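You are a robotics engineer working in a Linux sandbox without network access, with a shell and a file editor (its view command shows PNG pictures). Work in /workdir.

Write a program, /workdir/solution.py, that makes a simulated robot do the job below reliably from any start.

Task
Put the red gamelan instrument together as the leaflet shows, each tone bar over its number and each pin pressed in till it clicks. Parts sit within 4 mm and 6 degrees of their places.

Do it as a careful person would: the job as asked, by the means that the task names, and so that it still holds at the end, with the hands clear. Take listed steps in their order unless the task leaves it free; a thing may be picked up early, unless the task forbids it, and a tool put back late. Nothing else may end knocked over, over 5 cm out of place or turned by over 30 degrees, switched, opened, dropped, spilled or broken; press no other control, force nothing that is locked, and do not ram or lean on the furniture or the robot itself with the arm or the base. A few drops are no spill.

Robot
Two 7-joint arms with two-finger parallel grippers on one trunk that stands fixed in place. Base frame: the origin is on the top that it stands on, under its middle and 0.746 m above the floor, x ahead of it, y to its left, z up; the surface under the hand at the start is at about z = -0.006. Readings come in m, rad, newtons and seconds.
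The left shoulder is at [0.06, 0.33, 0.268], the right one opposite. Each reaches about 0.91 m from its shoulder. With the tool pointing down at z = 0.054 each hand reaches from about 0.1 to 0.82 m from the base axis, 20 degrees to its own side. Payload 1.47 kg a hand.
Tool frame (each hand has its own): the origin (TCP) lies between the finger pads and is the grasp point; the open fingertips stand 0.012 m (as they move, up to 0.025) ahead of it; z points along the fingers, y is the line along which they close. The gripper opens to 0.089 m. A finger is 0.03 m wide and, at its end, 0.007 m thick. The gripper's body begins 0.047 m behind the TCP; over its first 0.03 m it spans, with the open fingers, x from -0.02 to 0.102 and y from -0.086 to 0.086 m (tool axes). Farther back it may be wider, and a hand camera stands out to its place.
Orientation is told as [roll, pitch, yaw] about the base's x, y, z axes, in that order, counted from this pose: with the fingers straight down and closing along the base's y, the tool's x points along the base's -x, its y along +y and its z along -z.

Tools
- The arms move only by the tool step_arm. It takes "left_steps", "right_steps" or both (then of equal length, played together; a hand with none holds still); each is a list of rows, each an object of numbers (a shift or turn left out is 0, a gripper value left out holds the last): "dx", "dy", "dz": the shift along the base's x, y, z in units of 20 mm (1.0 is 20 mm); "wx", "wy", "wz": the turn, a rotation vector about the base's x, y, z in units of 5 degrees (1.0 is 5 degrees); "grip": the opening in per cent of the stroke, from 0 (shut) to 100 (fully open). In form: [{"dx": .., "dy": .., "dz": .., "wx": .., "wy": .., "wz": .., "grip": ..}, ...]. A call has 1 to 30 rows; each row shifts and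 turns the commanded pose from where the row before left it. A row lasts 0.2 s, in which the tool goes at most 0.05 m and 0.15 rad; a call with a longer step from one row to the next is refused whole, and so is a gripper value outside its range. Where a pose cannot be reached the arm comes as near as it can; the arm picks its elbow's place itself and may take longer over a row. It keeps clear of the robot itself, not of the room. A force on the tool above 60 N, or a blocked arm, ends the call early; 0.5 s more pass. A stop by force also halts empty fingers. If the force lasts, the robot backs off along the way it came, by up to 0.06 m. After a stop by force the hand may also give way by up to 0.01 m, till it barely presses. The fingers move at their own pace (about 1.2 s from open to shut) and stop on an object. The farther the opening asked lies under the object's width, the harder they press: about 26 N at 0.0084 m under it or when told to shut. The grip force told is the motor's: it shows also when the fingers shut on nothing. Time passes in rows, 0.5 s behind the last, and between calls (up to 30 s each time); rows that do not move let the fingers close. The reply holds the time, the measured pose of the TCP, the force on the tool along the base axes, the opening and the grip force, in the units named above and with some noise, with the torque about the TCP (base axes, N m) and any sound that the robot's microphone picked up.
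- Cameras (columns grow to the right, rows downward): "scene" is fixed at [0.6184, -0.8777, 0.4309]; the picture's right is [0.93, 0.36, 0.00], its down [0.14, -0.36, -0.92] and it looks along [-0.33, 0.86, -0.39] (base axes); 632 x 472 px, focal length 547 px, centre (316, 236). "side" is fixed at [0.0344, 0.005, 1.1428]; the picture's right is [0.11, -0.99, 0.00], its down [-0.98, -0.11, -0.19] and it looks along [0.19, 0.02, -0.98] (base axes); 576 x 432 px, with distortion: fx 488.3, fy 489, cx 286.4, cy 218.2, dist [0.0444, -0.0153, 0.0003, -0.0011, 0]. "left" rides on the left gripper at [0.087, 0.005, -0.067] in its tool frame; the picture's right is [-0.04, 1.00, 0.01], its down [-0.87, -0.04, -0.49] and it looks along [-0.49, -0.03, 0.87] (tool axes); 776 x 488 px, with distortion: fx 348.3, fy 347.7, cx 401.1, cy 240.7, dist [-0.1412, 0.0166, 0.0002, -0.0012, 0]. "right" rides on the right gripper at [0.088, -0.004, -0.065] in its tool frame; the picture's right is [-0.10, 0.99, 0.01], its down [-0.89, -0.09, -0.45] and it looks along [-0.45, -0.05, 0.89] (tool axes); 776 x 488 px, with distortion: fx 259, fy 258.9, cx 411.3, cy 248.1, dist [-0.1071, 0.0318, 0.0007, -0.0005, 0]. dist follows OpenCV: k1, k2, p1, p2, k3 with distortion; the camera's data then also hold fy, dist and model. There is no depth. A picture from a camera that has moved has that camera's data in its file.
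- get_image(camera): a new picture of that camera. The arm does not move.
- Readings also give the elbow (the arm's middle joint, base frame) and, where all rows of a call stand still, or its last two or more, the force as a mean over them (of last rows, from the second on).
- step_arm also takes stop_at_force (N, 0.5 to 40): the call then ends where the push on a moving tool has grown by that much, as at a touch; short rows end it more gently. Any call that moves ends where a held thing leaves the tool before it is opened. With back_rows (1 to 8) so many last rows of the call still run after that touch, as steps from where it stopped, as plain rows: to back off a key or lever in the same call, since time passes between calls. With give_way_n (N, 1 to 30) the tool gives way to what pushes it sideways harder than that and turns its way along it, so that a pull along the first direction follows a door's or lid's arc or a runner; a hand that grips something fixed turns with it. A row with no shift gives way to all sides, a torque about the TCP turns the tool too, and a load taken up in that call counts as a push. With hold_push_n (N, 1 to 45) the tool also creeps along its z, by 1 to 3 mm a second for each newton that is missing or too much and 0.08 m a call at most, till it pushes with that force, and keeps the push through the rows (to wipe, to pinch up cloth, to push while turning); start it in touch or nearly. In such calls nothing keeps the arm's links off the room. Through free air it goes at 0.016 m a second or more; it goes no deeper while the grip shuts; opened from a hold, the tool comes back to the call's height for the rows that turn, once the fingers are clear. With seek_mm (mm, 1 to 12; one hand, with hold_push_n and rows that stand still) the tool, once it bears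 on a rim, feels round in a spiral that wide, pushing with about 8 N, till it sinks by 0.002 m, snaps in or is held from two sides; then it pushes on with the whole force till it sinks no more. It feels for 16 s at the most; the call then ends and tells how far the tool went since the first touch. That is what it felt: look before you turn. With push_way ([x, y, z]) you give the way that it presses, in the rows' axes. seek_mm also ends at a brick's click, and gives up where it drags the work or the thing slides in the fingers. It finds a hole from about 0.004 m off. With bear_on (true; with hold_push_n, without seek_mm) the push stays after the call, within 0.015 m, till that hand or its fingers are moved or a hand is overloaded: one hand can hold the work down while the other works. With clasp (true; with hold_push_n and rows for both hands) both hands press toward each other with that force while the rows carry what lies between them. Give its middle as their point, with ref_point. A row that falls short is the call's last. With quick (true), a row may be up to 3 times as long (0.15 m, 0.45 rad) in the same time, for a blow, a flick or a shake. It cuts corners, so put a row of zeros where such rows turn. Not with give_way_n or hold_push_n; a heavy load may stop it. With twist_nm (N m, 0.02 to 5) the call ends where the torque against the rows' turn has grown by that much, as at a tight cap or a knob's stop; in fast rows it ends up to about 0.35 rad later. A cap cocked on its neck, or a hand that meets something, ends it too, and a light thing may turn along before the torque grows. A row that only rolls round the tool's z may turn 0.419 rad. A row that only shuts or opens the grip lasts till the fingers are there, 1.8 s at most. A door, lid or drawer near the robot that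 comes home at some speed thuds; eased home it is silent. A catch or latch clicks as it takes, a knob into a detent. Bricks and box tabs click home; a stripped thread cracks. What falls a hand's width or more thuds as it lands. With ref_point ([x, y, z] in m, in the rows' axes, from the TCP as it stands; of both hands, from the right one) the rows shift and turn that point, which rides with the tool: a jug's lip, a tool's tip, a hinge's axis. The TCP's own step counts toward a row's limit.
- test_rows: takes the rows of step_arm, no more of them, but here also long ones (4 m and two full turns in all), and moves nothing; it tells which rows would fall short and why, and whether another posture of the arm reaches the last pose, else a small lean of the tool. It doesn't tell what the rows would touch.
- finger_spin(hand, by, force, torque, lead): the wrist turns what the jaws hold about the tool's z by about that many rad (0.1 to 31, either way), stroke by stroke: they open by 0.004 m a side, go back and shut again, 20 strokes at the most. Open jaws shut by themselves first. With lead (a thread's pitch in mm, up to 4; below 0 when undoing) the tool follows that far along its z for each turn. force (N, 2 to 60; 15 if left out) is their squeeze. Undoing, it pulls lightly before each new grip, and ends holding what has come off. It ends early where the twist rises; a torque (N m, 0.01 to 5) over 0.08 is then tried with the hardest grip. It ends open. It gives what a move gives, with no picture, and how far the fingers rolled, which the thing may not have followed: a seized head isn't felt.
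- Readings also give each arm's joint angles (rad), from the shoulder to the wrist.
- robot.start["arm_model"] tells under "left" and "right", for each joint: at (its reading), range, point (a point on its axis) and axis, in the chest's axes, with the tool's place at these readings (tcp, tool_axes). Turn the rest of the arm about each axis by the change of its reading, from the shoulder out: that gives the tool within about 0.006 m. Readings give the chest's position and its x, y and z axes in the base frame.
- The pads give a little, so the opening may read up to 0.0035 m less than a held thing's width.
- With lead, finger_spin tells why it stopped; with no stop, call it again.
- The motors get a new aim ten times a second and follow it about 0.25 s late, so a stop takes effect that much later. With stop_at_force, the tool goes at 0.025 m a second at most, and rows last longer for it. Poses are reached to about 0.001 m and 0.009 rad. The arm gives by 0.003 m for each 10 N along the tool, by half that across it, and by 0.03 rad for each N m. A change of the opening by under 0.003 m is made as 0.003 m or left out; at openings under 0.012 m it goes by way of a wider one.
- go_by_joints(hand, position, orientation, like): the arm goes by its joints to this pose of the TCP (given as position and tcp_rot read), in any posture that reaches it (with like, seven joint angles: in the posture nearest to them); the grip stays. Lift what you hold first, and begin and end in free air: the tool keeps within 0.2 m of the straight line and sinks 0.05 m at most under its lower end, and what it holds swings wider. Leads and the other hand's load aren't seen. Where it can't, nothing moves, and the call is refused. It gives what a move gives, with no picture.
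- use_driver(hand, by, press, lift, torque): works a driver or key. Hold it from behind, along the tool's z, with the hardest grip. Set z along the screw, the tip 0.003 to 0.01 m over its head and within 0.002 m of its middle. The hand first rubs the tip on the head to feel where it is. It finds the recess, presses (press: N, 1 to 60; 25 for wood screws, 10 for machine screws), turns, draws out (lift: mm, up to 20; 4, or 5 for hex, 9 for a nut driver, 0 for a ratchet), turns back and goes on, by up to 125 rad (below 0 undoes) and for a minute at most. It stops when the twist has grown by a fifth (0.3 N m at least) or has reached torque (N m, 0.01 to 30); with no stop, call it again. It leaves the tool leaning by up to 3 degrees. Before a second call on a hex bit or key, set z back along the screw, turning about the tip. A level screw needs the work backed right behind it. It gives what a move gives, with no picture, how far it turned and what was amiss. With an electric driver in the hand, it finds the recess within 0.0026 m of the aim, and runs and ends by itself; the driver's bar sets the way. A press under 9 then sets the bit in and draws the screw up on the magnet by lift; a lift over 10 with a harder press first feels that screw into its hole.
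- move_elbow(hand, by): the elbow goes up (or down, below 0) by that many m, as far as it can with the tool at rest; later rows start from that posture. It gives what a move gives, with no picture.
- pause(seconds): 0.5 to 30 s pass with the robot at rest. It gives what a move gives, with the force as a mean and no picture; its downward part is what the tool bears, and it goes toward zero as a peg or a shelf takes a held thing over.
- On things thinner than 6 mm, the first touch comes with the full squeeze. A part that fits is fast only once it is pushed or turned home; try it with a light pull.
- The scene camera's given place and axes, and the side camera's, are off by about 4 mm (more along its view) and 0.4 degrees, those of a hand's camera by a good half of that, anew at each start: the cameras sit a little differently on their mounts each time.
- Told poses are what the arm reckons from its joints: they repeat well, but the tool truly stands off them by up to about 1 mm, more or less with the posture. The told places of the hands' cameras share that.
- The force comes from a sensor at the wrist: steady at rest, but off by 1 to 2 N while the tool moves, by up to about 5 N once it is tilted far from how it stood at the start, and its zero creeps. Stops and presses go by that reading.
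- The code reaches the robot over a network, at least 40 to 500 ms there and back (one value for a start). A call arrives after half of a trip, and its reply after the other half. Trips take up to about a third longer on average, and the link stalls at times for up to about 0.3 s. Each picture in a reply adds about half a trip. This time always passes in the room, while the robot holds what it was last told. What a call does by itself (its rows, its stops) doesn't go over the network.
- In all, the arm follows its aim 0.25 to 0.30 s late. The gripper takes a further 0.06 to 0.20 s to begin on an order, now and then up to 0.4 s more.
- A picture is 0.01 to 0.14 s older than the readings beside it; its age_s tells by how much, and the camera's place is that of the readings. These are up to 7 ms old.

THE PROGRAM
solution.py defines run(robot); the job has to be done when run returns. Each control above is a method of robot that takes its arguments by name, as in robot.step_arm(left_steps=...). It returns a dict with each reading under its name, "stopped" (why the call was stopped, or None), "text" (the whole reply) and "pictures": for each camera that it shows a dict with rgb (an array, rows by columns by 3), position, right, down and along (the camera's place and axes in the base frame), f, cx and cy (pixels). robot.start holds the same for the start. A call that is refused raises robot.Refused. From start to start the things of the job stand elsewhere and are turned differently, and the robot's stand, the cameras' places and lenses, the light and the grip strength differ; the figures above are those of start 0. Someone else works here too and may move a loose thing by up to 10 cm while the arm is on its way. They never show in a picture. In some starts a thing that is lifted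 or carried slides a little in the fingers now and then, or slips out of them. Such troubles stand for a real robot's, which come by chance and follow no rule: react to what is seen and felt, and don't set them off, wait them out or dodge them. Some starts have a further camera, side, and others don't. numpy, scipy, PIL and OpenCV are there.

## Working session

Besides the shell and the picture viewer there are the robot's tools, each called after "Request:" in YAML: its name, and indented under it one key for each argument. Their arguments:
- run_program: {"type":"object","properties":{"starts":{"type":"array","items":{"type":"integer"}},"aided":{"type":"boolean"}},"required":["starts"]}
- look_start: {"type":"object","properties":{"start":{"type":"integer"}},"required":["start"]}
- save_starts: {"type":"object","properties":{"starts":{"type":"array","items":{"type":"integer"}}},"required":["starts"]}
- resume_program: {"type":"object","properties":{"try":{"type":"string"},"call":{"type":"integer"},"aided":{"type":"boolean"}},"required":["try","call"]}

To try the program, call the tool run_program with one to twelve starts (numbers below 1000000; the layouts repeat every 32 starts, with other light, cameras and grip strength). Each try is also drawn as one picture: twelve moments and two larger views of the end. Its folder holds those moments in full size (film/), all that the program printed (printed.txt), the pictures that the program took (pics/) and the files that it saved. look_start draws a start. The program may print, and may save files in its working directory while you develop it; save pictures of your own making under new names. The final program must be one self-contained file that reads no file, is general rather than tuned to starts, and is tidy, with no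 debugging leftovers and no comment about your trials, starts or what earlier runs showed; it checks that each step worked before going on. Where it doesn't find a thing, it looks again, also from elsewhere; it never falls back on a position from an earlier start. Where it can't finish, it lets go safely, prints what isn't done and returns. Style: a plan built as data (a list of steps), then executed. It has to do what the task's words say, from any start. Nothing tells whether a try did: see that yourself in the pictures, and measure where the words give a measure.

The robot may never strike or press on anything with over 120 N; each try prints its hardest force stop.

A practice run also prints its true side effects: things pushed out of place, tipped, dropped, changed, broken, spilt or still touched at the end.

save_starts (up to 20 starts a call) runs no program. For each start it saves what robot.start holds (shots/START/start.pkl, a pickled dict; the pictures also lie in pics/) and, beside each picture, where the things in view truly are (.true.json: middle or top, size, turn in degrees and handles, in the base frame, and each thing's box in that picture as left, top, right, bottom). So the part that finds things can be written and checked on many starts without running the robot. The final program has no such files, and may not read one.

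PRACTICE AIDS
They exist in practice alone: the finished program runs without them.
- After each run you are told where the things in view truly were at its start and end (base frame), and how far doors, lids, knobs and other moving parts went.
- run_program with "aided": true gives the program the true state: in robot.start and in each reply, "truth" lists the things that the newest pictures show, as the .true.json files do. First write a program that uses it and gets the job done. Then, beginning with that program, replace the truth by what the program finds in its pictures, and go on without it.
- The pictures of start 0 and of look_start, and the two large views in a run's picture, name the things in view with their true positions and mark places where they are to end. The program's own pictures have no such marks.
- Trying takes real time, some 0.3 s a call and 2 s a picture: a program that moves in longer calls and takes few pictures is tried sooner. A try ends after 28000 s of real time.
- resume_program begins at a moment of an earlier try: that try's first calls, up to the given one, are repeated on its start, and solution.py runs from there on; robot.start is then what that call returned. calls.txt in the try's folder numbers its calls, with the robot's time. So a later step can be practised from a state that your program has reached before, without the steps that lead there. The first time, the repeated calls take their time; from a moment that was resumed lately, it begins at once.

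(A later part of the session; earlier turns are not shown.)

Request:
run_program:
  starts: [2,9,12,0]
  aided: true

```text
start 2: the program ran to its end; ended at 1426 s after 821 calls; force stops 0; side effects: none; picture: runs/013_start2/film.png
truly, at the start (base frame, m): saron trough middle [0.288, -0.2, 0.033], turned -90.0 degrees; tone bar middle [0.29, -0.572, 0.018], turned 173.0 degrees; tone bar middle [0.36, 0.205, 0.017], turned -2.0 degrees; tone bar middle [0.142, 0.169, 0.017], turned -174.0 degrees; tone bar middle [0.271, 0.205, 0.017], turned 17.0 degrees; tone bar middle [0.367, -0.591, 0.018], turned -2.0 degrees; tone bar middle [0.213, 0.192, 0.017], turned -169.0 degrees; tone bar middle [0.222, -0.561, 0.018], turned 158.0 degrees; end scroll middle [0.537, 0.119, 0.014], turned -29.0 degrees; end scroll middle [0.578, -0.488, 0.014], turned -79.0 degrees; wooden mallet middle [0.45, -0.589, 0.023], turned -98.0 degrees; bar pin middle [0.505, -0.161, 0.001], turned -121.0 degrees; bar pin middle [0.503, -0.226, 0.001], turned 82.0 degrees; bar pin middle [0.515, -0.069, 0.001], turned 104.0 degrees; bar pin middle [0.416, -0.076, 0.001], turned 140.0 degrees; bar pin middle [0.458, -0.34, 0.001], turned 14.0 degrees
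truly, at the end (base frame, m): saron trough middle [0.288, -0.2, 0.033], turned -90.0 degrees; tone bar middle [0.312, -0.026, 0.057], turned -90.0 degrees; tone bar middle [0.312, -0.083, 0.057], turned -90.0 degrees; tone bar middle [0.313, -0.142, 0.057], turned -90.0 degrees; tone bar middle [0.312, -0.2, 0.057], turned -90.0 degrees; tone bar middle [0.313, -0.259, 0.057], turned -90.0 degrees; tone bar middle [0.314, -0.316, 0.057], turned -90.0 degrees; tone bar middle [0.314, -0.374, 0.057], turned -90.0 degrees; end scroll middle [0.537, 0.119, 0.014], turned -29.0 degrees; end scroll middle [0.578, -0.488, 0.014], turned -79.0 degrees; wooden mallet middle [0.45, -0.589, 0.023], turned -98.0 degrees; bar pin middle [0.22, -0.031, 0.0], turned -130.0 degrees; bar pin middle [0.26, -0.026, 0.058], turned 96.0 degrees; bar pin middle [0.118, 0.035, 0.001], turned -117.0 degrees; bar pin middle [0.225, -0.044, 0.002], turned 158.0 degrees; bar pin middle [0.147, -0.095, 0.001], turned 98.0 degrees
Trying to lay tone bar 4 over its number: the tone bar 4 slipped
Trying to lay tone bar 6 over its number: the tone bar 6 slipped
Trying to press in the pin of tone bar 1: the pin is no longer where it was
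Trying to press in the pin of tone bar 1: the pin did not click home
Trying to press in the pin of tone bar 1: go_by_joints was refused: it found no way there; nothing moved
Trying to press in the pin of tone bar 1: the pin does not go in
Trying to press in the pin of tone bar 1: the pin does not go in
Trying to press in the pin of tone bar 1: the pin does not go in
Trying to press in the pin of tone bar 1: the pin slipped
Trying to press in the pin of tone bar 1: the pin does not go in
Trying to press in the pin of tone bar 1: no pin could be fetched
Not done: press in the pin of tone bar 1; press in the pin of tone bar 2; press in the pin of tone bar 3; press in the pin of tone bar 4; press in the pin of tone bar 5; press in the pin of tone bar 6; press in the pin of tone bar 7; fit the left scroll; fit the right scroll; lay the mallet in its cradles
real 1756 cpu 157 sim 1426 calls 821 MB 572

start 9: the program ran to its end; ended at 1503 s after 754 calls; force stops 0; side effects: none; picture: runs/013_start9/film.png
truly, at the start (base frame, m): saron trough middle [0.324, -0.058, 0.033], turned -94.0 degrees; tone bar middle [0.327, 0.293, 0.017], turned 167.0 degrees; tone bar middle [0.283, -0.446, 0.017], turned -24.0 degrees; tone bar middle [0.376, -0.46, 0.017], turned -24.0 degrees; tone bar middle [0.39, 0.301, 0.017], turned 164.0 degrees; tone bar middle [0.231, -0.418, 0.017], turned 160.0 degrees; tone bar middle [0.208, 0.339, 0.017], turned 168.0 degrees; tone bar middle [0.274, 0.314, 0.017], turned 169.0 degrees; end scroll middle [0.503, 0.157, 0.049], turned -75.0 degrees; end scroll middle [0.166, -0.243, 0.013], turned 74.0 degrees; wooden mallet middle [0.532, -0.471, 0.006], turned 96.0 degrees; bar pin middle [0.447, -0.142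, 0.0], turned -18.0 degrees; bar pin middle [0.537, -0.246, 0.0], turned -109.0 degrees; bar pin middle [0.542, -0.339, 0.0], turned 16.0 degrees; bar pin middle [0.537, -0.133, 0.0], turned 68.0 degrees; bar pin middle [0.523, -0.21, 0.0], turned 84.0 degrees
truly, at the end (base frame, m): saron trough middle [0.324, -0.058, 0.033], turned -94.0 degrees; tone bar middle [0.361, 0.122, 0.058], turned -94.0 degrees; tone bar middle [0.358, 0.061, 0.058], turned -93.0 degrees; tone bar middle [0.354, 0.001, 0.058], turned -93.0 degrees; tone bar middle [0.35, -0.061, 0.058], turned -94.0 degrees; tone bar middle [0.346, -0.121, 0.058], turned -94.0 degrees; tone bar middle [0.343, -0.181, 0.058], turned -93.0 degrees; tone bar middle [0.34, -0.242, 0.058], turned -93.0 degrees; end scroll middle [0.503, 0.157, 0.049], turned -75.0 degrees; end scroll middle [0.166, -0.243, 0.013], turned 74.0 degrees; wooden mallet middle [0.532, -0.471, 0.006], turned 96.0 degrees; bar pin middle [0.447, -0.142, 0.0], turned -18.0 degrees; bar pin middle [0.537, -0.246, 0.0], turned -109.0 degrees; bar pin middle [0.093, 0.051, 0.0], turned 133.0 degrees; bar pin middle [0.246, 0.128, 0.0], turned -96.0 degrees; bar pin middle [0.094, -0.043, 0.0], turned 87.0 degrees
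Trying to lay tone bar 6 over its number: the tone bar 6 slipped
Trying to lay tone bar 7 over its number: the trough is not where it was
Trying to lay tone bar 7 over its number: the tone bar 7 slipped
Trying to press in the pin of tone bar 1: the pin did not click home
Trying to press in the pin of tone bar 1: the pin slipped
Trying to press in the pin of tone bar 1: the pin does not go in
Trying to press in the pin of tone bar 1: the fingers cannot get at the pin
Trying to press in the pin of tone bar 1: the pin does not go in
Trying to press in the pin of tone bar 1: the pin does not go in
Trying to press in the pin of tone bar 1: the fingers cannot get at the pin
Trying to press in the pin of tone bar 1: the hand met something above the pin
Trying to press in the pin of tone bar 1: the pin does not go in
Not done: press in the pin of tone bar 1; press in the pin of tone bar 2; press in the pin of tone bar 3; press in the pin of tone bar 4; press in the pin of tone bar 5; press in the pin of tone bar 6; press in the pin of tone bar 7; fit the left scroll; fit the right scroll; lay the mallet in its cradles
Trying to let go: the pin slipped
real 1755 cpu 130 sim 1503 calls 754 MB 503

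start 12: the program ran to its end; ended at 1278 s after 673 calls; force stops 0; side effects: none; picture: runs/013_start12/film.png
truly, at the start (base frame, m): saron trough middle [0.269, 0.181, 0.035], turned -87.0 degrees; tone bar middle [0.199, 0.564, 0.022], turned -21.0 degrees; tone bar middle [0.148, 0.586, 0.022], turned 154.0 degrees; tone bar middle [0.278, -0.207, 0.024], turned 178.0 degrees; tone bar middle [0.296, 0.562, 0.022], turned -6.0 degrees; tone bar middle [0.365, -0.202, 0.024], turned -3.0 degrees; tone bar middle [0.397, 0.562, 0.022], turned -33.0 degrees; tone bar middle [0.225, -0.209, 0.024], turned -5.0 degrees; end scroll middle [0.573, 0.498, 0.018], turned -35.0 degrees; end scroll middle [0.567, -0.118, 0.018], turned 114.0 degrees; wooden mallet middle [0.119, -0.115, 0.011], turned -75.0 degrees; bar pin middle [0.485, 0.362, 0.006], turned 32.0 degrees; bar pin middle [0.494, 0.145, 0.006], turned 65.0 degrees; bar pin middle [0.397, 0.05, 0.006], turned 93.0 degrees; bar pin middle [0.396, 0.163, 0.006], turned -92.0 degrees; bar pin middle [0.348, 0.472, 0.006], turned -6.0 degrees
truly, at the end (base frame, m): saron trough middle [0.269, 0.181, 0.035], turned -87.0 degrees; tone bar middle [0.166, 0.005, 0.003], turned -163.0 degrees; tone bar middle [0.148, 0.586, 0.022], turned 154.0 degrees; tone bar middle [0.278, -0.207, 0.024], turned 178.0 degrees; tone bar middle [0.296, 0.562, 0.022], turned -6.0 degrees; tone bar middle [0.365, -0.202, 0.024], turned -3.0 degrees; tone bar middle [0.397, 0.562, 0.022], turned -33.0 degrees; tone bar middle [0.225, -0.209, 0.024], turned -5.0 degrees; end scroll middle [0.573, 0.498, 0.018], turned -35.0 degrees; end scroll middle [0.567, -0.118, 0.018], turned 114.0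 degrees; wooden mallet middle [0.119, -0.115, 0.011], turned -75.0 degrees; bar pin middle [0.485, 0.362, 0.006], turned 32.0 degrees; bar pin middle [0.494, 0.145, 0.006], turned 65.0 degrees; bar pin middle [0.397, 0.05, 0.006], turned 93.0 degrees; bar pin middle [0.396, 0.163, 0.006], turned -92.0 degrees; bar pin middle [0.348, 0.472, 0.006], turned -6.0 degrees
Trying to lay tone bar 1 over its number: no tone bar 1 could be fetched
Trying to lay tone bar 1 over its number: no tone bar 1 could be fetched
Trying to lay tone bar 1 over its number: the tone bar 1 slipped
Trying to lay tone bar 1 over its number: no tone bar 1 could be fetched
Trying to lay tone bar 1 over its number: no tone bar 1 could be fetched
Trying to lay tone bar 1 over its number: no tone bar 1 could be fetched
Trying to lay tone bar 1 over its number: no tone bar 1 could be fetched
Trying to lay tone bar 1 over its number: no tone bar 1 could be fetched
Trying to lay tone bar 1 over its number: no tone bar 1 could be fetched
Not done: lay tone bar 1 over its number; lay tone bar 2 over its number; lay tone bar 3 over its number; lay tone bar 4 over its number; lay tone bar 5 over its number; lay tone bar 6 over its number; lay tone bar 7 over its number; press in the pin of tone bar 1; press in the pin of tone bar 2; press in the pin of tone bar 3; press in the pin of tone bar 4; press in the pin of tone bar 5; press in the pin of tone bar 6; press in the pin of tone bar 7; fit the left scroll; fit the right scroll; lay the mallet in its cradles
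real 1387 cpu 151 sim 1278 calls 673 MB 406

start 0: the program ran to its end; ended at 1911 s after 1071 calls; force stops 0; side effects: none; picture: runs/013_start0/film.png
truly, at the start (base frame, m): saron trough middle [0.297, 0.015, 0.035], turned -89.0 degrees; tone bar middle [0.277, -0.403, 0.019], turned 180.0 degrees; tone bar middle [0.152, 0.414, 0.017], turned 179.0 degrees; tone bar middle [0.334, -0.412, 0.019], turned 1.0 degrees; tone bar middle [0.304, 0.417, 0.017], turned 0.0 degrees; tone bar middle [0.233, 0.411, 0.017], turned -12.0 degrees; tone bar middle [0.375, 0.445, 0.017], turned -3.0 degrees; tone bar middle [0.21, -0.392, 0.019], turned 176.0 degrees; end scroll middle [0.512, 0.3, 0.015], turned -77.0 degrees; end scroll middle [0.474, -0.193, 0.051], turned 112.0 degrees; wooden mallet middle [0.437, -0.363, 0.024], turned -108.0 degrees; bar pin middle [0.595, 0.387, 0.002], turned -128.0 degrees; bar pin middle [0.168, 0.026, 0.002], turned -86.0 degrees; bar pin middle [0.498, 0.433, 0.002], turned 137.0 degrees; bar pin middle [0.5, -0.058, 0.002], turned -115.0 degrees; bar pin middle [0.416, 0.051, 0.002], turned -159.0 degrees
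truly, at the end (base frame, m): saron trough middle [0.3, 0.015, 0.035], turned -89.0 degrees; tone bar middle [0.326, 0.2, 0.061], turned -89.0 degrees; tone bar middle [0.326, 0.138, 0.061], turned -90.0 degrees; tone bar middle [0.327, 0.077, 0.061], turned -89.0 degrees; tone bar middle [0.326, 0.014, 0.061], turned -90.0 degrees; tone bar middle [0.326, -0.046, 0.061], turned -90.0 degrees; tone bar middle [0.326, -0.108, 0.061], turned -89.0 degrees; tone bar middle [0.327, -0.168, 0.061], turned -90.0 degrees; end scroll middle [0.512, 0.3, 0.015], turned -77.0 degrees; end scroll middle [0.474, -0.193, 0.051], turned 112.0 degrees; wooden mallet middle [0.437, -0.363, 0.024], turned -108.0 degrees; bar pin middle [0.231, 0.069, 0.014], turned -171.0 degrees; bar pin middle [0.422, -0.026, 0.002], turned 13.0 degrees; bar pin middle [0.273, 0.137, 0.064], turned -86.0 degrees; bar pin middle [0.161, -0.102, 0.002], turned -8.0 degrees; bar pin middle [0.072, 0.004, 0.0], turned -100.0 degrees
Trying to lay tone bar 2 over its number: the tone bar 2 does not go in
Trying to lay tone bar 4 over its number: the tone bar 4 slipped
Trying to press in the pin of tone bar 1: the pin did not click home
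Trying to press in the pin of tone bar 1: the pin does not go in
Trying to press in the pin of tone bar 2: the pin did not click home
Trying to press in the pin of tone bar 2: go_by_joints was refused: it found no way there; nothing moved
Trying to press in the pin of tone bar 2: the pin does not go in
Trying to press in the pin of tone bar 2: the pin slipped
Trying to press in the pin of tone bar 2: the pin slipped
Trying to press in the pin of tone bar 2: the fingers did not get hold of the pin
Trying to press in the pin of tone bar 2: the pin does not go in
Trying to press in the pin of tone bar 2: the fingers cannot get at the pin
Trying to press in the pin of tone bar 2: the pin does not go in
Not done: press in the pin of tone bar 2; press in the pin of tone bar 3; press in the pin of tone bar 4; press in the pin of tone bar 5; press in the pin of tone bar 6; press in the pin of tone bar 7; fit the left scroll; fit the right scroll; lay the mallet in its cradles
real 2555 cpu 173 sim 1911 calls 1071 MB 559
```

```bash
cd /workdir && grep -n "insert.*pin of tone bar 1" runs/013_start9/log.txt | head -2; ./lg 013_start12 36 75 140 | grep -v " [lr] \(st\|go\) "; n=$(grep -m1 "insert.*pin of tone bar 1" runs/013_start9/log.txt | cut -c2-4); ./lg 013_start9 $((n-14)) $((n+24)) 140; grep -B3 "bar . slipped" runs/013_*/log.txt | grep "   \. " | grep -v HELD| sed 's/  */ /g; s/.log.txt//' | cut -c10-180
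```

```text
314:[284 620s] >> insert e71 left press in the pin of tone bar 1
408:[373 801s] >> insert e87 right press in the pin of tone bar 1
[41 53s] take_stock e1 tone bar 1 -> <tone bar 4 [296.6 562.2 22.8] 0.83> <tone bar 1 [199.3 564.4 22.7] 0.79> <tone bar 6 [397.5 562.4 21.8
[41 53s] take_stock e2 pin -> <pin [396.6 49.2 5.8] 0.96> <pin [480.8 212.5 5.8] 0.92> <pin [494.8 145.2 5.8] 0.91> <pin [396.1 162.6 5.8] 0
[41 53s] take_stock e3 scroll -> <scroll [567.4 -120.2 17.4] 0.74> <scroll [573.8 498.3 17.4] 0.69> (2.6s)
[41 53s] take_stock e4 mallet -> <mallet [118.4 -114.2 11.9] 0.72> (2.1s)
[41 53s] >> carry_out e5 lay tone bar 1 over its number
[47 85s] take_stock e6 tone bar 1 0.07 -> <tone bar 1 [198.9 564.5 22.3] 0.93> <tone bar 2 [148.2 586.1 22.2] 0.93> (1.1s)
[47 85s] choose e7 <tone bar 1 [198.9 564.5 22.3] 0.93> -> Way(12.3 left use 2 c 0.0 w 35 o 47) (0.4s)
[47 85s] >> pick_up e8 <tone bar 1 [198.9 564.5 22.3] 0.93> Way(12.3 left use 2 c 0.0 w 35 o 47)
[55 104s] >> set_down e9 left
[67 126s] take_stock e10 tone bar 1 0.07 -> <tone bar 1 [159.9 -0. 2.5] 0.93> (0.8s)
[67 126s] choose e11 <tone bar 1 [159.9 -0. 2.5] 0.93> -> Way(12.1 left use 2 c 0.0 w 35 o 47) (0.5s)
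[67 126s] >> pick_up e12 <tone bar 1 [159.9 -0. 2.5] 0.93> Way(12.1 left use 2 c 0.0 w 35 o 47)
[75 143s] >> set_down e13 left
[270 598s] r st [0. 0. 30.] sf=40 p [438.9 -560.4 48. ] F [0.2 -0.5 -0.1] w 4.9
[271 600s] r st [0. 0. 133.5] p [438.7 -560.4 181.7] F [0.6 -0.5 0. ] w 4.9
[271 600s] >> hand_over e70 right
[272 603s] r go p [381.4 -34.1 174.1] F [0.1 -0.7 0.1] w 4.9
[273 604s] l st [0 0 0] p [215.7 485.5 560. ] F [0.6 -0.6 -0.7] w 27.3
[274 606s] l go p [476.6 356.3 448.9] F [-0.4 -2.9 0.2] w 27.3
[275 608s] l go p [372.6 55.4 216.3] F [-0.3 -3.4 0.3] w 27.3
[278 611s] l st [2.3 -15.5 -11.6] p [375.2 40.6 205.2] F [-0.1 -3.3 0.3] w 27.3
[279 613s] l st [2.8 -25. -17.9] sf=4 p [378. 15. 186.6] F [-0.2 -3.1 0.2] w 27.3
[280 615s] l st [0 0 0] p [378.1 14.8 187.4] F [-0.4 -4.6 2.2] w 15.7
[281 616s] r st [0 0 0] p [381.8 -35.4 174.5] F [0.2 -1. 0.1] w 14.8
[282 620s] r st [-3.5 -29.3 40.4] sf=20 p [378.2 -64.1 214.9] F [-0.2 -0.3 -0.1] w 14.8
[284 620s] >> insert e71 left press in the pin of tone bar 1
[285 622s] l st [0. 0. 22.2] p [377.7 15.4 208.9] F [-0.2 -3.2 0. ] w 15.7
[286 625s] r go p [215.2 -486.2 559.9] F [0.4 -0.3 0.4] w 14.8
[287 628s] l go p [304.6 125.1 210.9] F [0.7 -0.5 -0.4] w 15.7
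[288 632s] l st [0.2 -0.6 -71.4] sf=6.0 p [304.9 124.8 139.2] F [0.5 -0.3 -0.7] w 15.7
[289 632s] drift -> [0.2 -0.1 0.1 0. 0. -0. ] (0.0s)
[289 632s] seen_near tone bar 1 -> [-0.8 -0.1 -0. 0. 0. 0.1] (0.1s)
[290 634s] l st [-0.2 0.3 -9.6] sf=4 p [305.4 124.9 129.4] F [0.8 -0.4 -0.6] w 15.7
[291 636s] l st [-0.7 0.2 -12.8] sf=4 p [304.7 125.2 117. ] F [0.3 -0.4 -0.9] w 15.7
[292 638s] l st [0.1 -0.8 -1.4] sf=4 p [304.8 124.7 115.7] F [0.6 -0.5 -0.7] w 15.7
[293 640s] l st [-0. -0.3 -26.5] sf=4 p [304.8 124.7 104.6] F [0.8 -0.5 -1.6] w 15.7 TOUCH
[294 641s] l st [0 0 0] p [304.9 124.7 105.8] F [0.4 -0.6 -0.6] w 25.2
[295 644s] l st [-0.1 0.1 35. ] sf=20 p [304.5 124.3 140.3] F [0.5 -0.5 -0.8] w 25.2
[295 644s] >> press left <pin [304.7 124.4 56. ] 1.00>
[296 645s] l st [0 0 0] p [304.6 124.2 140.1] F [0.7 -0.5 -0.8] w 0.0
[297 647s] l st [0.1 0.2 -18.9] sf=6.0 p [304.8 124.4 121.6] F [0.5 -0.3 -0.6] w 0.0
[298 649s] l st [-0.1 -0. -24.4] sf=3 p [305.2 124.2 119.2] F [0.6 -0.1 -0.1] w 0.0 TOUCH
[299 650s] l st [0. 0. 12.] p [304.7 124.4 131.2] F [0.7 -0.4 -0.8] w 0.0
[299 650s] !! press the pin did not click home
[299 650s] !! carry_out e66 the pin did not click home
[300 651s] l st [0. 0. 50.3] p [304.6 124.4 181.2] F [0.2 -0.2 -0.7] w 0.0
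[300 651s] >> carry_out e72 press in the pin of tone bar 1
[301 653s] l go p [262.1 164. 249.3] F [0.1 -1.6 -0.4] w 0.0
[303 656s] l st [-24.1 -68.5 -23.1] p [238.4 94.8 226.4] F [0.7 -1.1 -0.7] w 0.0
[305 658s] l st [14. -73.5 -3.2] p [252.6 21.3 223.9] F [0.6 -0.4 -1.4] w 0.0
[306 658s] take_stock e73 pin 0.07 -> (0.2s)
[306 658s] take_stock e74 pin 0.2 -> (0.3s)
[307 663s] r go p [495. -273.3 176.2] F [0. -0.5 0.2] w 14.8
start0-[192 360s] . l st [0 0 0] p [303.4 417.2 38. ] F [-0.5 0.2 0.3] w 40.0
start0-[193 361s] . l st [ 0. 0. 30.] stop_at_f=40 p [303.3 417. 68.2] F [-0.9 0. -3.8] w 40.0
start0-[194 363s] . l st [ 0. 0. 118.8] p [303.5 417.1 186.4] F [-0.6 -0.1 0.4] w 0.0 stopped: stopped in row 4 (left hand): the held thing left the tool; the commanded po
start12-[207 393s] . l st [0 0 0] p [159.8 1.7 24. ] F [-0.1 0.7 0. ] w 35.3
start12-[208 395s] . l st [ 0. 0. 30.] stop_at_f=40 p [159.7 1.6 53.5] F [-0.1 0.3 -4. ] w 35.3
start12-[209 396s] . l st [ 0. 0. 120.] p [159.8 1.8 149.8] F [ 0. 0.4 -0.2] w 0.0 stopped: stopped in row 5 (left hand): the held thing left the tool; the commanded pose 
start2-[126 243s] . r st [ 0.5 0.2 -49.1] stop_at_f=4 p [270.3 205.8 38.8] F [0.1 0.2 0.1] w 50.5
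start2-[127 244s] . r st [0 0 0] p [270.4 205.8 39.1] F [ 0.6 1.1 -0.1] w 38.0
start2-[128 246s] . r st [ 0. 0. 30.] stop_at_f=40 p [270.2 205.6 68.8] F [ 0.1 0.1 -0.1] w 5.3 stopped: stopped in row 6 (right hand): the held thing left the tool; the c
start2-[208 387s] . r st [0 0 0] p [212.6 191.8 38.8] F [ 0.6 -1. 0.9] w 38.0
start2-[209 389s] . r st [ 0. 0. 30.] stop_at_f=40 p [212.6 191.9 69.4] F [ 0.5 -0.2 -3. ] w 38.0
start2-[210 390s] . r st [ 0. 0. 108.4] p [213.2 191.8 177.4] F [ 0.5 -0.3 0.2] w 0.0 stopped: stopped in row 4 (right hand): the held thing left the tool; the commanded p
start9-[172 393s] . l st [0 0 0] p [212.3 358.4 42. ] F [ 0.1 -1.6 1.2] w 39.7
start9-[173 395s] . l st [ 0. 0. 30.] stop_at_f=40 p [211.7 358.4 71. ] F [ 0.3 -1.5 -2.9] w 39.7
start9-[174 396s] . l st [ 0. 0. 110.5] p [211.7 358.4 160.4] F [ 0.4 -1.6 0.3] w 7.2 stopped: stopped in row 4 (left hand): the held thing left the tool; the commanded po
start9-[227 512s] . r st [ 0. 0. 61.] p [ 335. -241.8 182.8] F [ 0.2 -0.6 -3.1] w 39.7
start9-[228 514s] . r go p [119.7 -75. 181.8] F [ 0. -0.9 -2.9] w 39.7
start9-[229 515s] . r st [ 0.3 0. -157. ] stop_at_f=3 p [120. -74.7 170.4] F [-0.1 -0.8 0.3] w 15.7 stopped: stopped in row 3 (right hand): the held thing left the tool; t
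```

```bash
cd /workdir && for s in 9 2 0; do echo == $s; grep "HELD\|>> pick_up\|carry_out.*slipped\|>> hand_over\|>> set_down" runs/013_start$s/log.txt | sed 's/  */ /g; s/\[ /[/g; s/ \. HELD//; s/tone //; s/<.*> Way//; s/tilt/t/' | awk '{if($3==">>"||$3=="!!"){n=0; printf "%s%s", ($4=="pick_up"?"\n":" | "), ($4=="pick_up"?$2" "$7" u"$9" c"$11" w"$13:($3=="!!"?$2" SLIP":substr($4,1,4)))} else if(n++<4) {$1="";$3=""; printf " %s",$0}}' | cut -c1-260; echo; done
```

```text
== 9

97s] right u0 c0.0 w40  131s]  1 [1.5 -0.4 1. ] t 0
154s] right u0 c0.0 w40  184s]  2 [0.2 0.5 -0.6] t 0
205s] right u0 c0.0 w40  235s]  3 [-0.5 -0.2 -0.8] t 1
257s] left u0 c0.0 w40  295s]  4 [-0.7 -0.3 0.8] t 0
317s] right u0 c3.0 w40  352s]  5 [-1. 0.7 -0.8] t 0
374s] left u0 c3.0 w40 | 396s] SLIP
408s] left u0 c3.0 w40  444s]  6 [1.1 0.1 0.1] t 1
465s] right u0 c0.0 w40  501s]  7 [0.9 0.4 4.5] t 0  508s]  7 [3.2 -0.1 -3. ] t 0 | set_
525s] right u0 c3.8 w40  556s]  7 [-0.5 0.7 -1.3] t 0
577s] right u1 c0.0 w5 | hand
668s] right u1 c0.0 w5 | 693s] SLIP
706s] right u2 c0.5 w51 | set_
753s] left u1 c0.0 w5 | hand  789s]  [-0.9 0.5 -1. ] t 46  801s]  [-0.2 -0.1 1.4] t 47  818s]  [-0.2 0.1 0.6] t 1  824s]  [-0. -0.1 1.4] t 0 | set_
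920s] right u1 c0.0 w5 | hand  954s]  [0.1 -0.2 0.3] t 52  965s]  [0.2 -0.3 0.1] t 51  978s]  [-0.7 -0.6 -0.7] t 3  984s]  [-1.8 0.1 -1.6] t 9 | set_
1095s] left u2 c0.0 w16 | set_
1156s] left u1 c0.5 w5 | hand  1197s]  [-0.5 0.5 -1. ] t 44  1208s]  [-0.2 0.2 0.6] t 44  1223s]  [1.1 -0.9 0.4] t 2  1229s]  [1.7 -0.2 0.4] t 4 | set_
1332s] right u1 c0.1 w5
1357s] right u1 c0.0 w5 | hand  1388s]  [-0.4 0.2 -1.5] t 48  1399s]  [-0.4 -0.8 0.3] t 48  1412s]  [-1.3 -0.1 -0.4] t 3  1418s]  [-2.5 -0.6 0.1] t 8 | set_

== 2

87s] right u0 c0.0 w38  113s]  1 [0.4 -0.2 -0.1] t 0
134s] left u0 c0.0 w38  159s]  2 [-0. 0.2 5.2] t 0
180s] right u0 c3.0 w38  209s]  3 [1.1 0.5 3.8] t 2
227s] right u0 c0.0 w38 | 246s] SLIP
260s] left u0 c0.3 w38  288s]  4 [-0.5 -0.1 1.4] t 1  294s]  4 [4.2 -1.3 -5.9] t 0  300s]  4 [4.8 -0.8 -4.9] t 0  306s]  4 [4.2 -0.3 -4.9] t 0
327s] right u0 c0.0 w38  354s]  5 [-0.3 -0.2 0.2] t 0
370s] right u0 c0.0 w38 | 390s] SLIP
403s] right u0 c0.3 w38  434s]  6 [0.4 0. -0.3] t 0
451s] right u0 c0.0 w38  476s]  7 [-0.6 -0.2 1.6] t 0
492s] right u2 c0.3 w50
513s] right u1 c0.0 w5 | hand  546s]  [-0.4 -0.3 0.1] t 52  555s]  [-0.5 0.2 -0.6] t 52  568s]  [-1.2 -0.2 -0.5] t 0
603s] left u1 c0.0 w5 | hand | set_
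658s] left u1 c0.0 w5 | hand  688s]  [-1.3 0.8 0.8] t 54  698s]  [0.8 0.9 -1.3] t 54  710s]  [0.2 -0. -1.3] t 1  715s]  [0.8 0.2 -0.8] t 0 | set_
784s] right u1 c0.1 w5 | hand  815s]  [-0.2 -0.3 0.2] t 48  824s]  [-0.3 -1.2 -0.2] t 48  836s]  [1.1 0.5 -0.6] t 1  841s]  [0.6 0.8 -1.1] t 2 | set_
913s] right u2 c0.6 w50 | set_
954s] right u1 c0.0 w5 | hand  1008s]  [-0.1 1.5 49.9] t 2  1012s]  [0.2 1.2 49.6] t 2  1016s]  [0.3 0.3 49.4] t 2  1020s]  [-0.4 1.3 49.7] t 2 | set_
1081s] right u2 c0.5 w49 | set_ | 1105s] SLIP
1111s] left u1 c0.7 w5 | hand  1142s]  [-0.7 0.2 0.7] t 55  1152s]  [0.2 0.2 -1.3] t 55  1164s]  [0.2 -0.1 -0.6] t 1  1168s]  [1.1 -0. -0.9] t 2 | set_
1241s] left u2 c0.4 w15 | set_
1290s] left u2 c0.2 w15 | set_
1340s] left u2 c0.2 w15 | set_
1388s] left u2 c0.2 w15 | set_

== 0

94s] right u0 c3.0 w40  125s]  1 [-0.1 -0.4 -0.6] t 0
143s] left u0 c3.3 w40  178s]  2 [14.9 0.4 12.7] t 46  182s]  2 [14.8 -0.2 12. ] t 45  186s]  2 [14.6 -0.2 11.6] t 45  191s]  2 [14.6 -0.6 10.8] t 44 | set_
246s] left u0 c3.0 w40  276s]  2 [0.2 -0.7 1. ] t 0
294s] right u0 c0.0 w40  328s]  3 [0.7 -0.7 -0.8] t 0
345s] left u0 c0.0 w40 | 363s] SLIP
369s] left u0 c0.3 w40  399s]  4 [0.1 -0.3 0.3] t 0
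418s] left u0 c3.3 w40  444s]  5 [0.1 0. 1.4] t 0
463s] left u0 c0.0 w40  489s]  6 [0.5 0.2 0.2] t 0
507s] right u0 c3.0 w40  541s]  7 [0.9 0.4 -0.3] t 0
558s] right u1 c0.0 w5 | hand
643s] left u1 c0.0 w5 | hand  672s]  [-1.2 -0.1 1.2] t 54  682s]  [0.1 0.4 -1.1] t 54  695s]  [0.8 0.2 -1.8] t 0  700s]  [-0.1 -0.2 -1.9] t 0 | set_
797s] left u2 c0.4 w16 | set_
849s] left u2 c0.4 w16 | set_
894s] right u1 c0.0 w5 | hand  928s]  [1. 0.8 1.5] t 53  938s]  [0.4 0.3 -1.7] t 53  952s]  [0.5 -0.5 -1.7] t 2  958s]  [5.6 -0.3 -1.8] t 19
1044s] left u1 c0.0 w5 | hand  1071s]  [0.6 -0.4 0.9] t 54  1082s]  [-0.4 0.3 -0.9] t 54  1095s]  [1.2 -0.3 -1.5] t 0
1129s] left u2 c0.2 w52 | set_
1183s] left u1 c0.0 w5
1202s] right u2 c0.0 w16 | set_
1253s] right u1 c0.5 w5 | hand  1287s]  [0.7 0.8 0.9] t 34  1297s]  [0.6 -0.1 -0.7] t 34  1309s]  [0.9 0.1 -1. ] t 0  1314s]  [0.2 0. -1.2] t 2 | set_
1405s] right u1 c1.4 w5 | hand  1432s]  [1.8 0.7 -0.1] t 58 | 1439s] SLIP
1453s] right u2 c2.3 w44
1490s] left u2 c1.9 w30 | set_
1542s] right u1 c0.0 w5 | hand  1581s]  [1.3 0.8 1.2] t 53  1590s]  [-0.6 -0.2 -2.1] t 53  1604s]  [-1.2 0.5 -1.3] t 4  1610s]  [-6.5 0.3 -3.5] t 25 | set_
1709s] right u2 c1.7 w52 | set_
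1762s] left u1 c0.5 w5 | hand  1818s]  [-6.1 0.1 44.2] t 4  1825s]  [-6.2 -0.2 43.7] t 4  1832s]  [-6. 0.3 44.1] t 4  1840s]  [-5. -0. 43.8] t 4 | set_
```

```bash
cd /workdir && grep "stop_at_f=3 \|stop_at_f=4 " runs/013_start12/log.txt | sed 's/.*stop_at_f=\(.\) p \[ *[-0-9.]* *[-0-9.]* *\([-0-9.]*\) *\].*/\1:\2/' | tr '\n' ' '; echo; ./lg 013_start9 318 326 150 | cut -c1-150; grep -B8 "carry_out.*pin slipped" runs/013_start0/log.txt | sed 's/  */ /g' | grep -v "!!" | cut -c1-160; grep -h -B3 REFUSED runs/013_*/log.txt | sed 's/\([0-9]\.[0-9][0-9][0-9]\)[0-9]*/\1/g;s/  */ /g' | cut -c1-260
```

```text
4:43.9 3:26.4 4:25. 3:24.9 4:24.1 3:24.2 4:24.8 3:26.4 4:23.9 3:26.4 4:24.8 3:26.5 4:24.7 3:26.6 4:24.4 3:25.5 4:23.9 4:24.3 3:26.3 4:25.1 3:26.4 4:23.6 3:24.2 4:24.3 3:24.9 4:24.9 3:25.2 4:24.3 3:25.4 4:24.5 3:26.5 4:23. 3:24.3 4:23.5 3:24.3 4:23.5 3:24.1 4:24.5 3:24.3 4:24.6 3:24.7 4:24. 3:24. 4:23. 3:23.6 4:24.6 3:26.2 4:24.2 3:24.3 4:23.9 3:24.5 4:25.1 3:26.5 4:24.6 3:24.7 4:24.8 3:26.2 4:23.9 3:24.2 4:24.4 3:24.6 4:23.1 3:23.8 4:24.7 3:25. 
[318 688s] r st [-0.1 0.1 -49.3] sf=4 p [553.8 -336.3 17.9] F [0. -1. -0.5] w 18.0
[319 690s] r st [0 0 0] p [553.7 -336.3 17.8] F [0.1 -0.7 -0.2] w 4.9
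[320 692s] r st [0. 0. 30.] sf=40 p [554.2 -336.1 48.1] F [0.2 -0.6 0. ] w 4.9
[321 693s] r st [0. 0. 133.4] p [553.9 -336.1 153.7] F [0.7 -0.2 -0.1] w 0.0 stopped: stopped in row 5 (right hand): the held thing left the tool; the
[321 693s] !! pick_up e77 the pin slipped
[321 693s] !! carry_out e72 the pin slipped
[322 694s] r st [0. 0. 27.8] p [553.5 -335.9 181.2] F [0.6 -0.4 -0.3] w 0.0
[322 694s] >> carry_out e78 press in the pin of tone bar 1
[323 698s] l go p [215.6 485.7 560. ] F [0.5 -0.4 -0.8] w 0.0
[324 699s] r go p [609.2 -299.1 247.2] F [0.4 -0.6 -0.3] w 0.0
[325 701s] r go p [570.6 -235.7 171.7] F [0.6 -0.7 0.1] w 0.0
[793 1428s] . r go p [394.9 47.2 171.6] F [ 0.8 0.4 -0.8] w 4.3
[794 1430s] . l st [0 0 0] p [250.8 439.5 559.8] F [-2.3 0.4 0.4] w 28.8
[795 1432s] . l go p [356.1 155.6 213.5] F [-1.8 -0.9 0.3] w 28.8
[797 1432s] . HELD pin [ 1.8 0.7 -0.1] tilt 58
[798 1435s] . l st [ 6.7 -15.9 -10.2] p [362.9 139.7 203.6] F [-1.8 -1. 0.1] w 28.8
[799 1438s] . l st [ 10.2 -24.1 -14.9] stop_at_f=4 p [373.2 116. 189.1] F [-1.6 -0.9 0.3] w 28.8
[800 1439s] . l st [0 0 0] p [373.3 116.3 187.9] F [-1.9 0.1 0.3] w 15.5 stopped: stopped in row 1 (right hand): the held thing left the tool; the commanded pos
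[656 1183s] choose e117 <pin [ 161.8 -100.9 2.8] 0.77> -> Way(1.5 left use 1 c 0.0 w 5 o 17) (1.0s)
[656 1183s] >> pick_up e118 <pin [ 161.8 -100.9 2.8] 0.77> Way(1.5 left use 1 c 0.0 w 5 o 17)
[657 1186s] . l st [ 0. 0. 10.4] p [ 219.4 -165.1 191.6] F [-1.1 0.6 0. ] w 61.1
[658 1186s] REFUSED go_by_joints {'hand': 'right', 'position': [0.215, -0.485, 0.559], 'like': [-0.785, -0.504, 0.0, 1.477, 0.000, 2.168, 0.157], 'orientation': [-1.031e-08, 6.521e-08, 2.199]} it found no way there; nothing moved
--
[842 1527s] . l st [ 0. 0. 127.9] p [120.3 75.6 186.4] F [-2.6 -0.1 0.1] w 27.6
[843 1530s] . l go p [250.3 439.9 559.7] F [-2.7 0.1 0.3] w 27.6
[844 1532s] . r go p [ 433. -254.2 388. ] F [-0.2 0. 0.5] w 0.0
[845 1532s] REFUSED go_by_joints {'hand': 'right', 'position': [0.168, 0.120, 0.195], 'like': [1.259, 0.218, 0.0, 1.837, 0.153, 1.357, -1.432], 'orientation': [-0.292, 0.096, -0.517]} it found no way there; nothing moved
--
[972 1753s] . r st [ 0. 0. 128.5] p [ 99.8 74.9 187.3] F [-0.4 -0.4 0.2] w 31.9
[973 1754s] . l go p [250.7 439.4 560.2] F [-1.9 0.1 0.1] w 25.7
[974 1757s] . r go p [139.8 90. 337.4] F [0.2 0. 0.5] w 31.9
[975 1757s] REFUSED go_by_joints {'hand': 'right', 'position': [0.155, 0.119, 0.195], 'like': [1.282, 0.182, 0.0, 1.888, 0.166, 1.313, -1.426], 'orientation': [-0.266, 0.109, -0.509]} it found no way there; nothing moved
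--
[340 627s] . l st [ 0. 0. 30.] stop_at_f=40 p [ 498.5 -169.9 49.4] F [ 0.5 -0.1 -0.1] w 4.6
[341 628s] . l st [ 0. 0. 128.4] p [ 498.3 -169.6 177.5] F [ 0.6 -0.2 0. ] w 4.6
[341 628s] >> hand_over e82 left
[342 628s] REFUSED go_by_joints {'hand': 'left', 'position': [0.377, -0.067, 0.170], 'like': [0.918, -0.016, 0.0, 2.414, 1.851, 0.255, 0.781], 'orientation': [0.296, -0.802, -1.651]} it found no way there; nothing moved
```

```bash
cd /workdir && wc -l src/*.py && cat build.py ed.py lg py
```

```text
  125 src/00_geometry.py
  125 src/10_arm.py
  146 src/20_view.py
   99 src/25_shape.py
   38 src/30_trough.py
  283 src/40_kinds.py
  147 src/50_room.py
  210 src/60_body.py
  127 src/70_stock.py
  142 src/80_planner.py
  263 src/90_job.py
 1705 total
"""python3 build.py [final] [key=value ...]   (dev options: until=sim s, resume=checkpoint, code=file)"""
import glob,sys,os
src=''.join(open(f).read() for f in sorted(glob.glob('/workdir/src/*.py')))
if 'final' not in sys.argv:
    opt=dict(a.split('=',1) for a in sys.argv[1:])
    if 'until' in opt: opt['until']=float(opt['until'])
    if 'code' in opt: opt['code']=open(opt['code']).read()
    if 'resume' in opt: opt['resume']=os.path.abspath(opt['resume'])
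    src+=f'\nOPT = {opt!r}\n'+open('/workdir/tap.py').read()
compile(src,'solution.py','exec'); open('/workdir/solution.py','w').write(src); print(len(src.splitlines()),'lines')
def sub(p,a,b,n=1):
    p='/workdir/'+p if p.endswith('.py') else __import__('glob').glob(f'/workdir/src/*{p}.py')[0]; s=open(p).read()
    assert s.count(a)>=1,('missing',a); assert n==0 or s.count(a)==n,('count',s.count(a),a); open(p,'w').write(s.replace(a,b))
def span(p,a,b,new):
    p=__import__('glob').glob(f'/workdir/src/*{p}.py')[0]; s=open(p).read(); i=s.index(a); j=s.index(b,i+1) if b else len(s); open(p,'w').write(s[:i]+new+s[j:])
#!/bin/bash
# lg run from to : log lines by call number
awk -v a=$2 -v b=$3 '{n=substr($1,2)+0; if(n>=a&&n<=b) print}' runs/$1/log.txt | sed "s/{'stopped': .stopped in row \([0-9]*\) ([a-z]* hand): the force on the tool changed.*tool got./STOP\1/; s/   \. / /; s/\[ */[/g; s/  */ /g; s/stop_at_f/sf/" | cut -c1-${4:-170}
#!/bin/bash
PYTHONPATH=/workdir:$PYTHONPATH OMP_NUM_THREADS=1 OPENBLAS_NUM_THREADS=1 exec python3 "$@"
```

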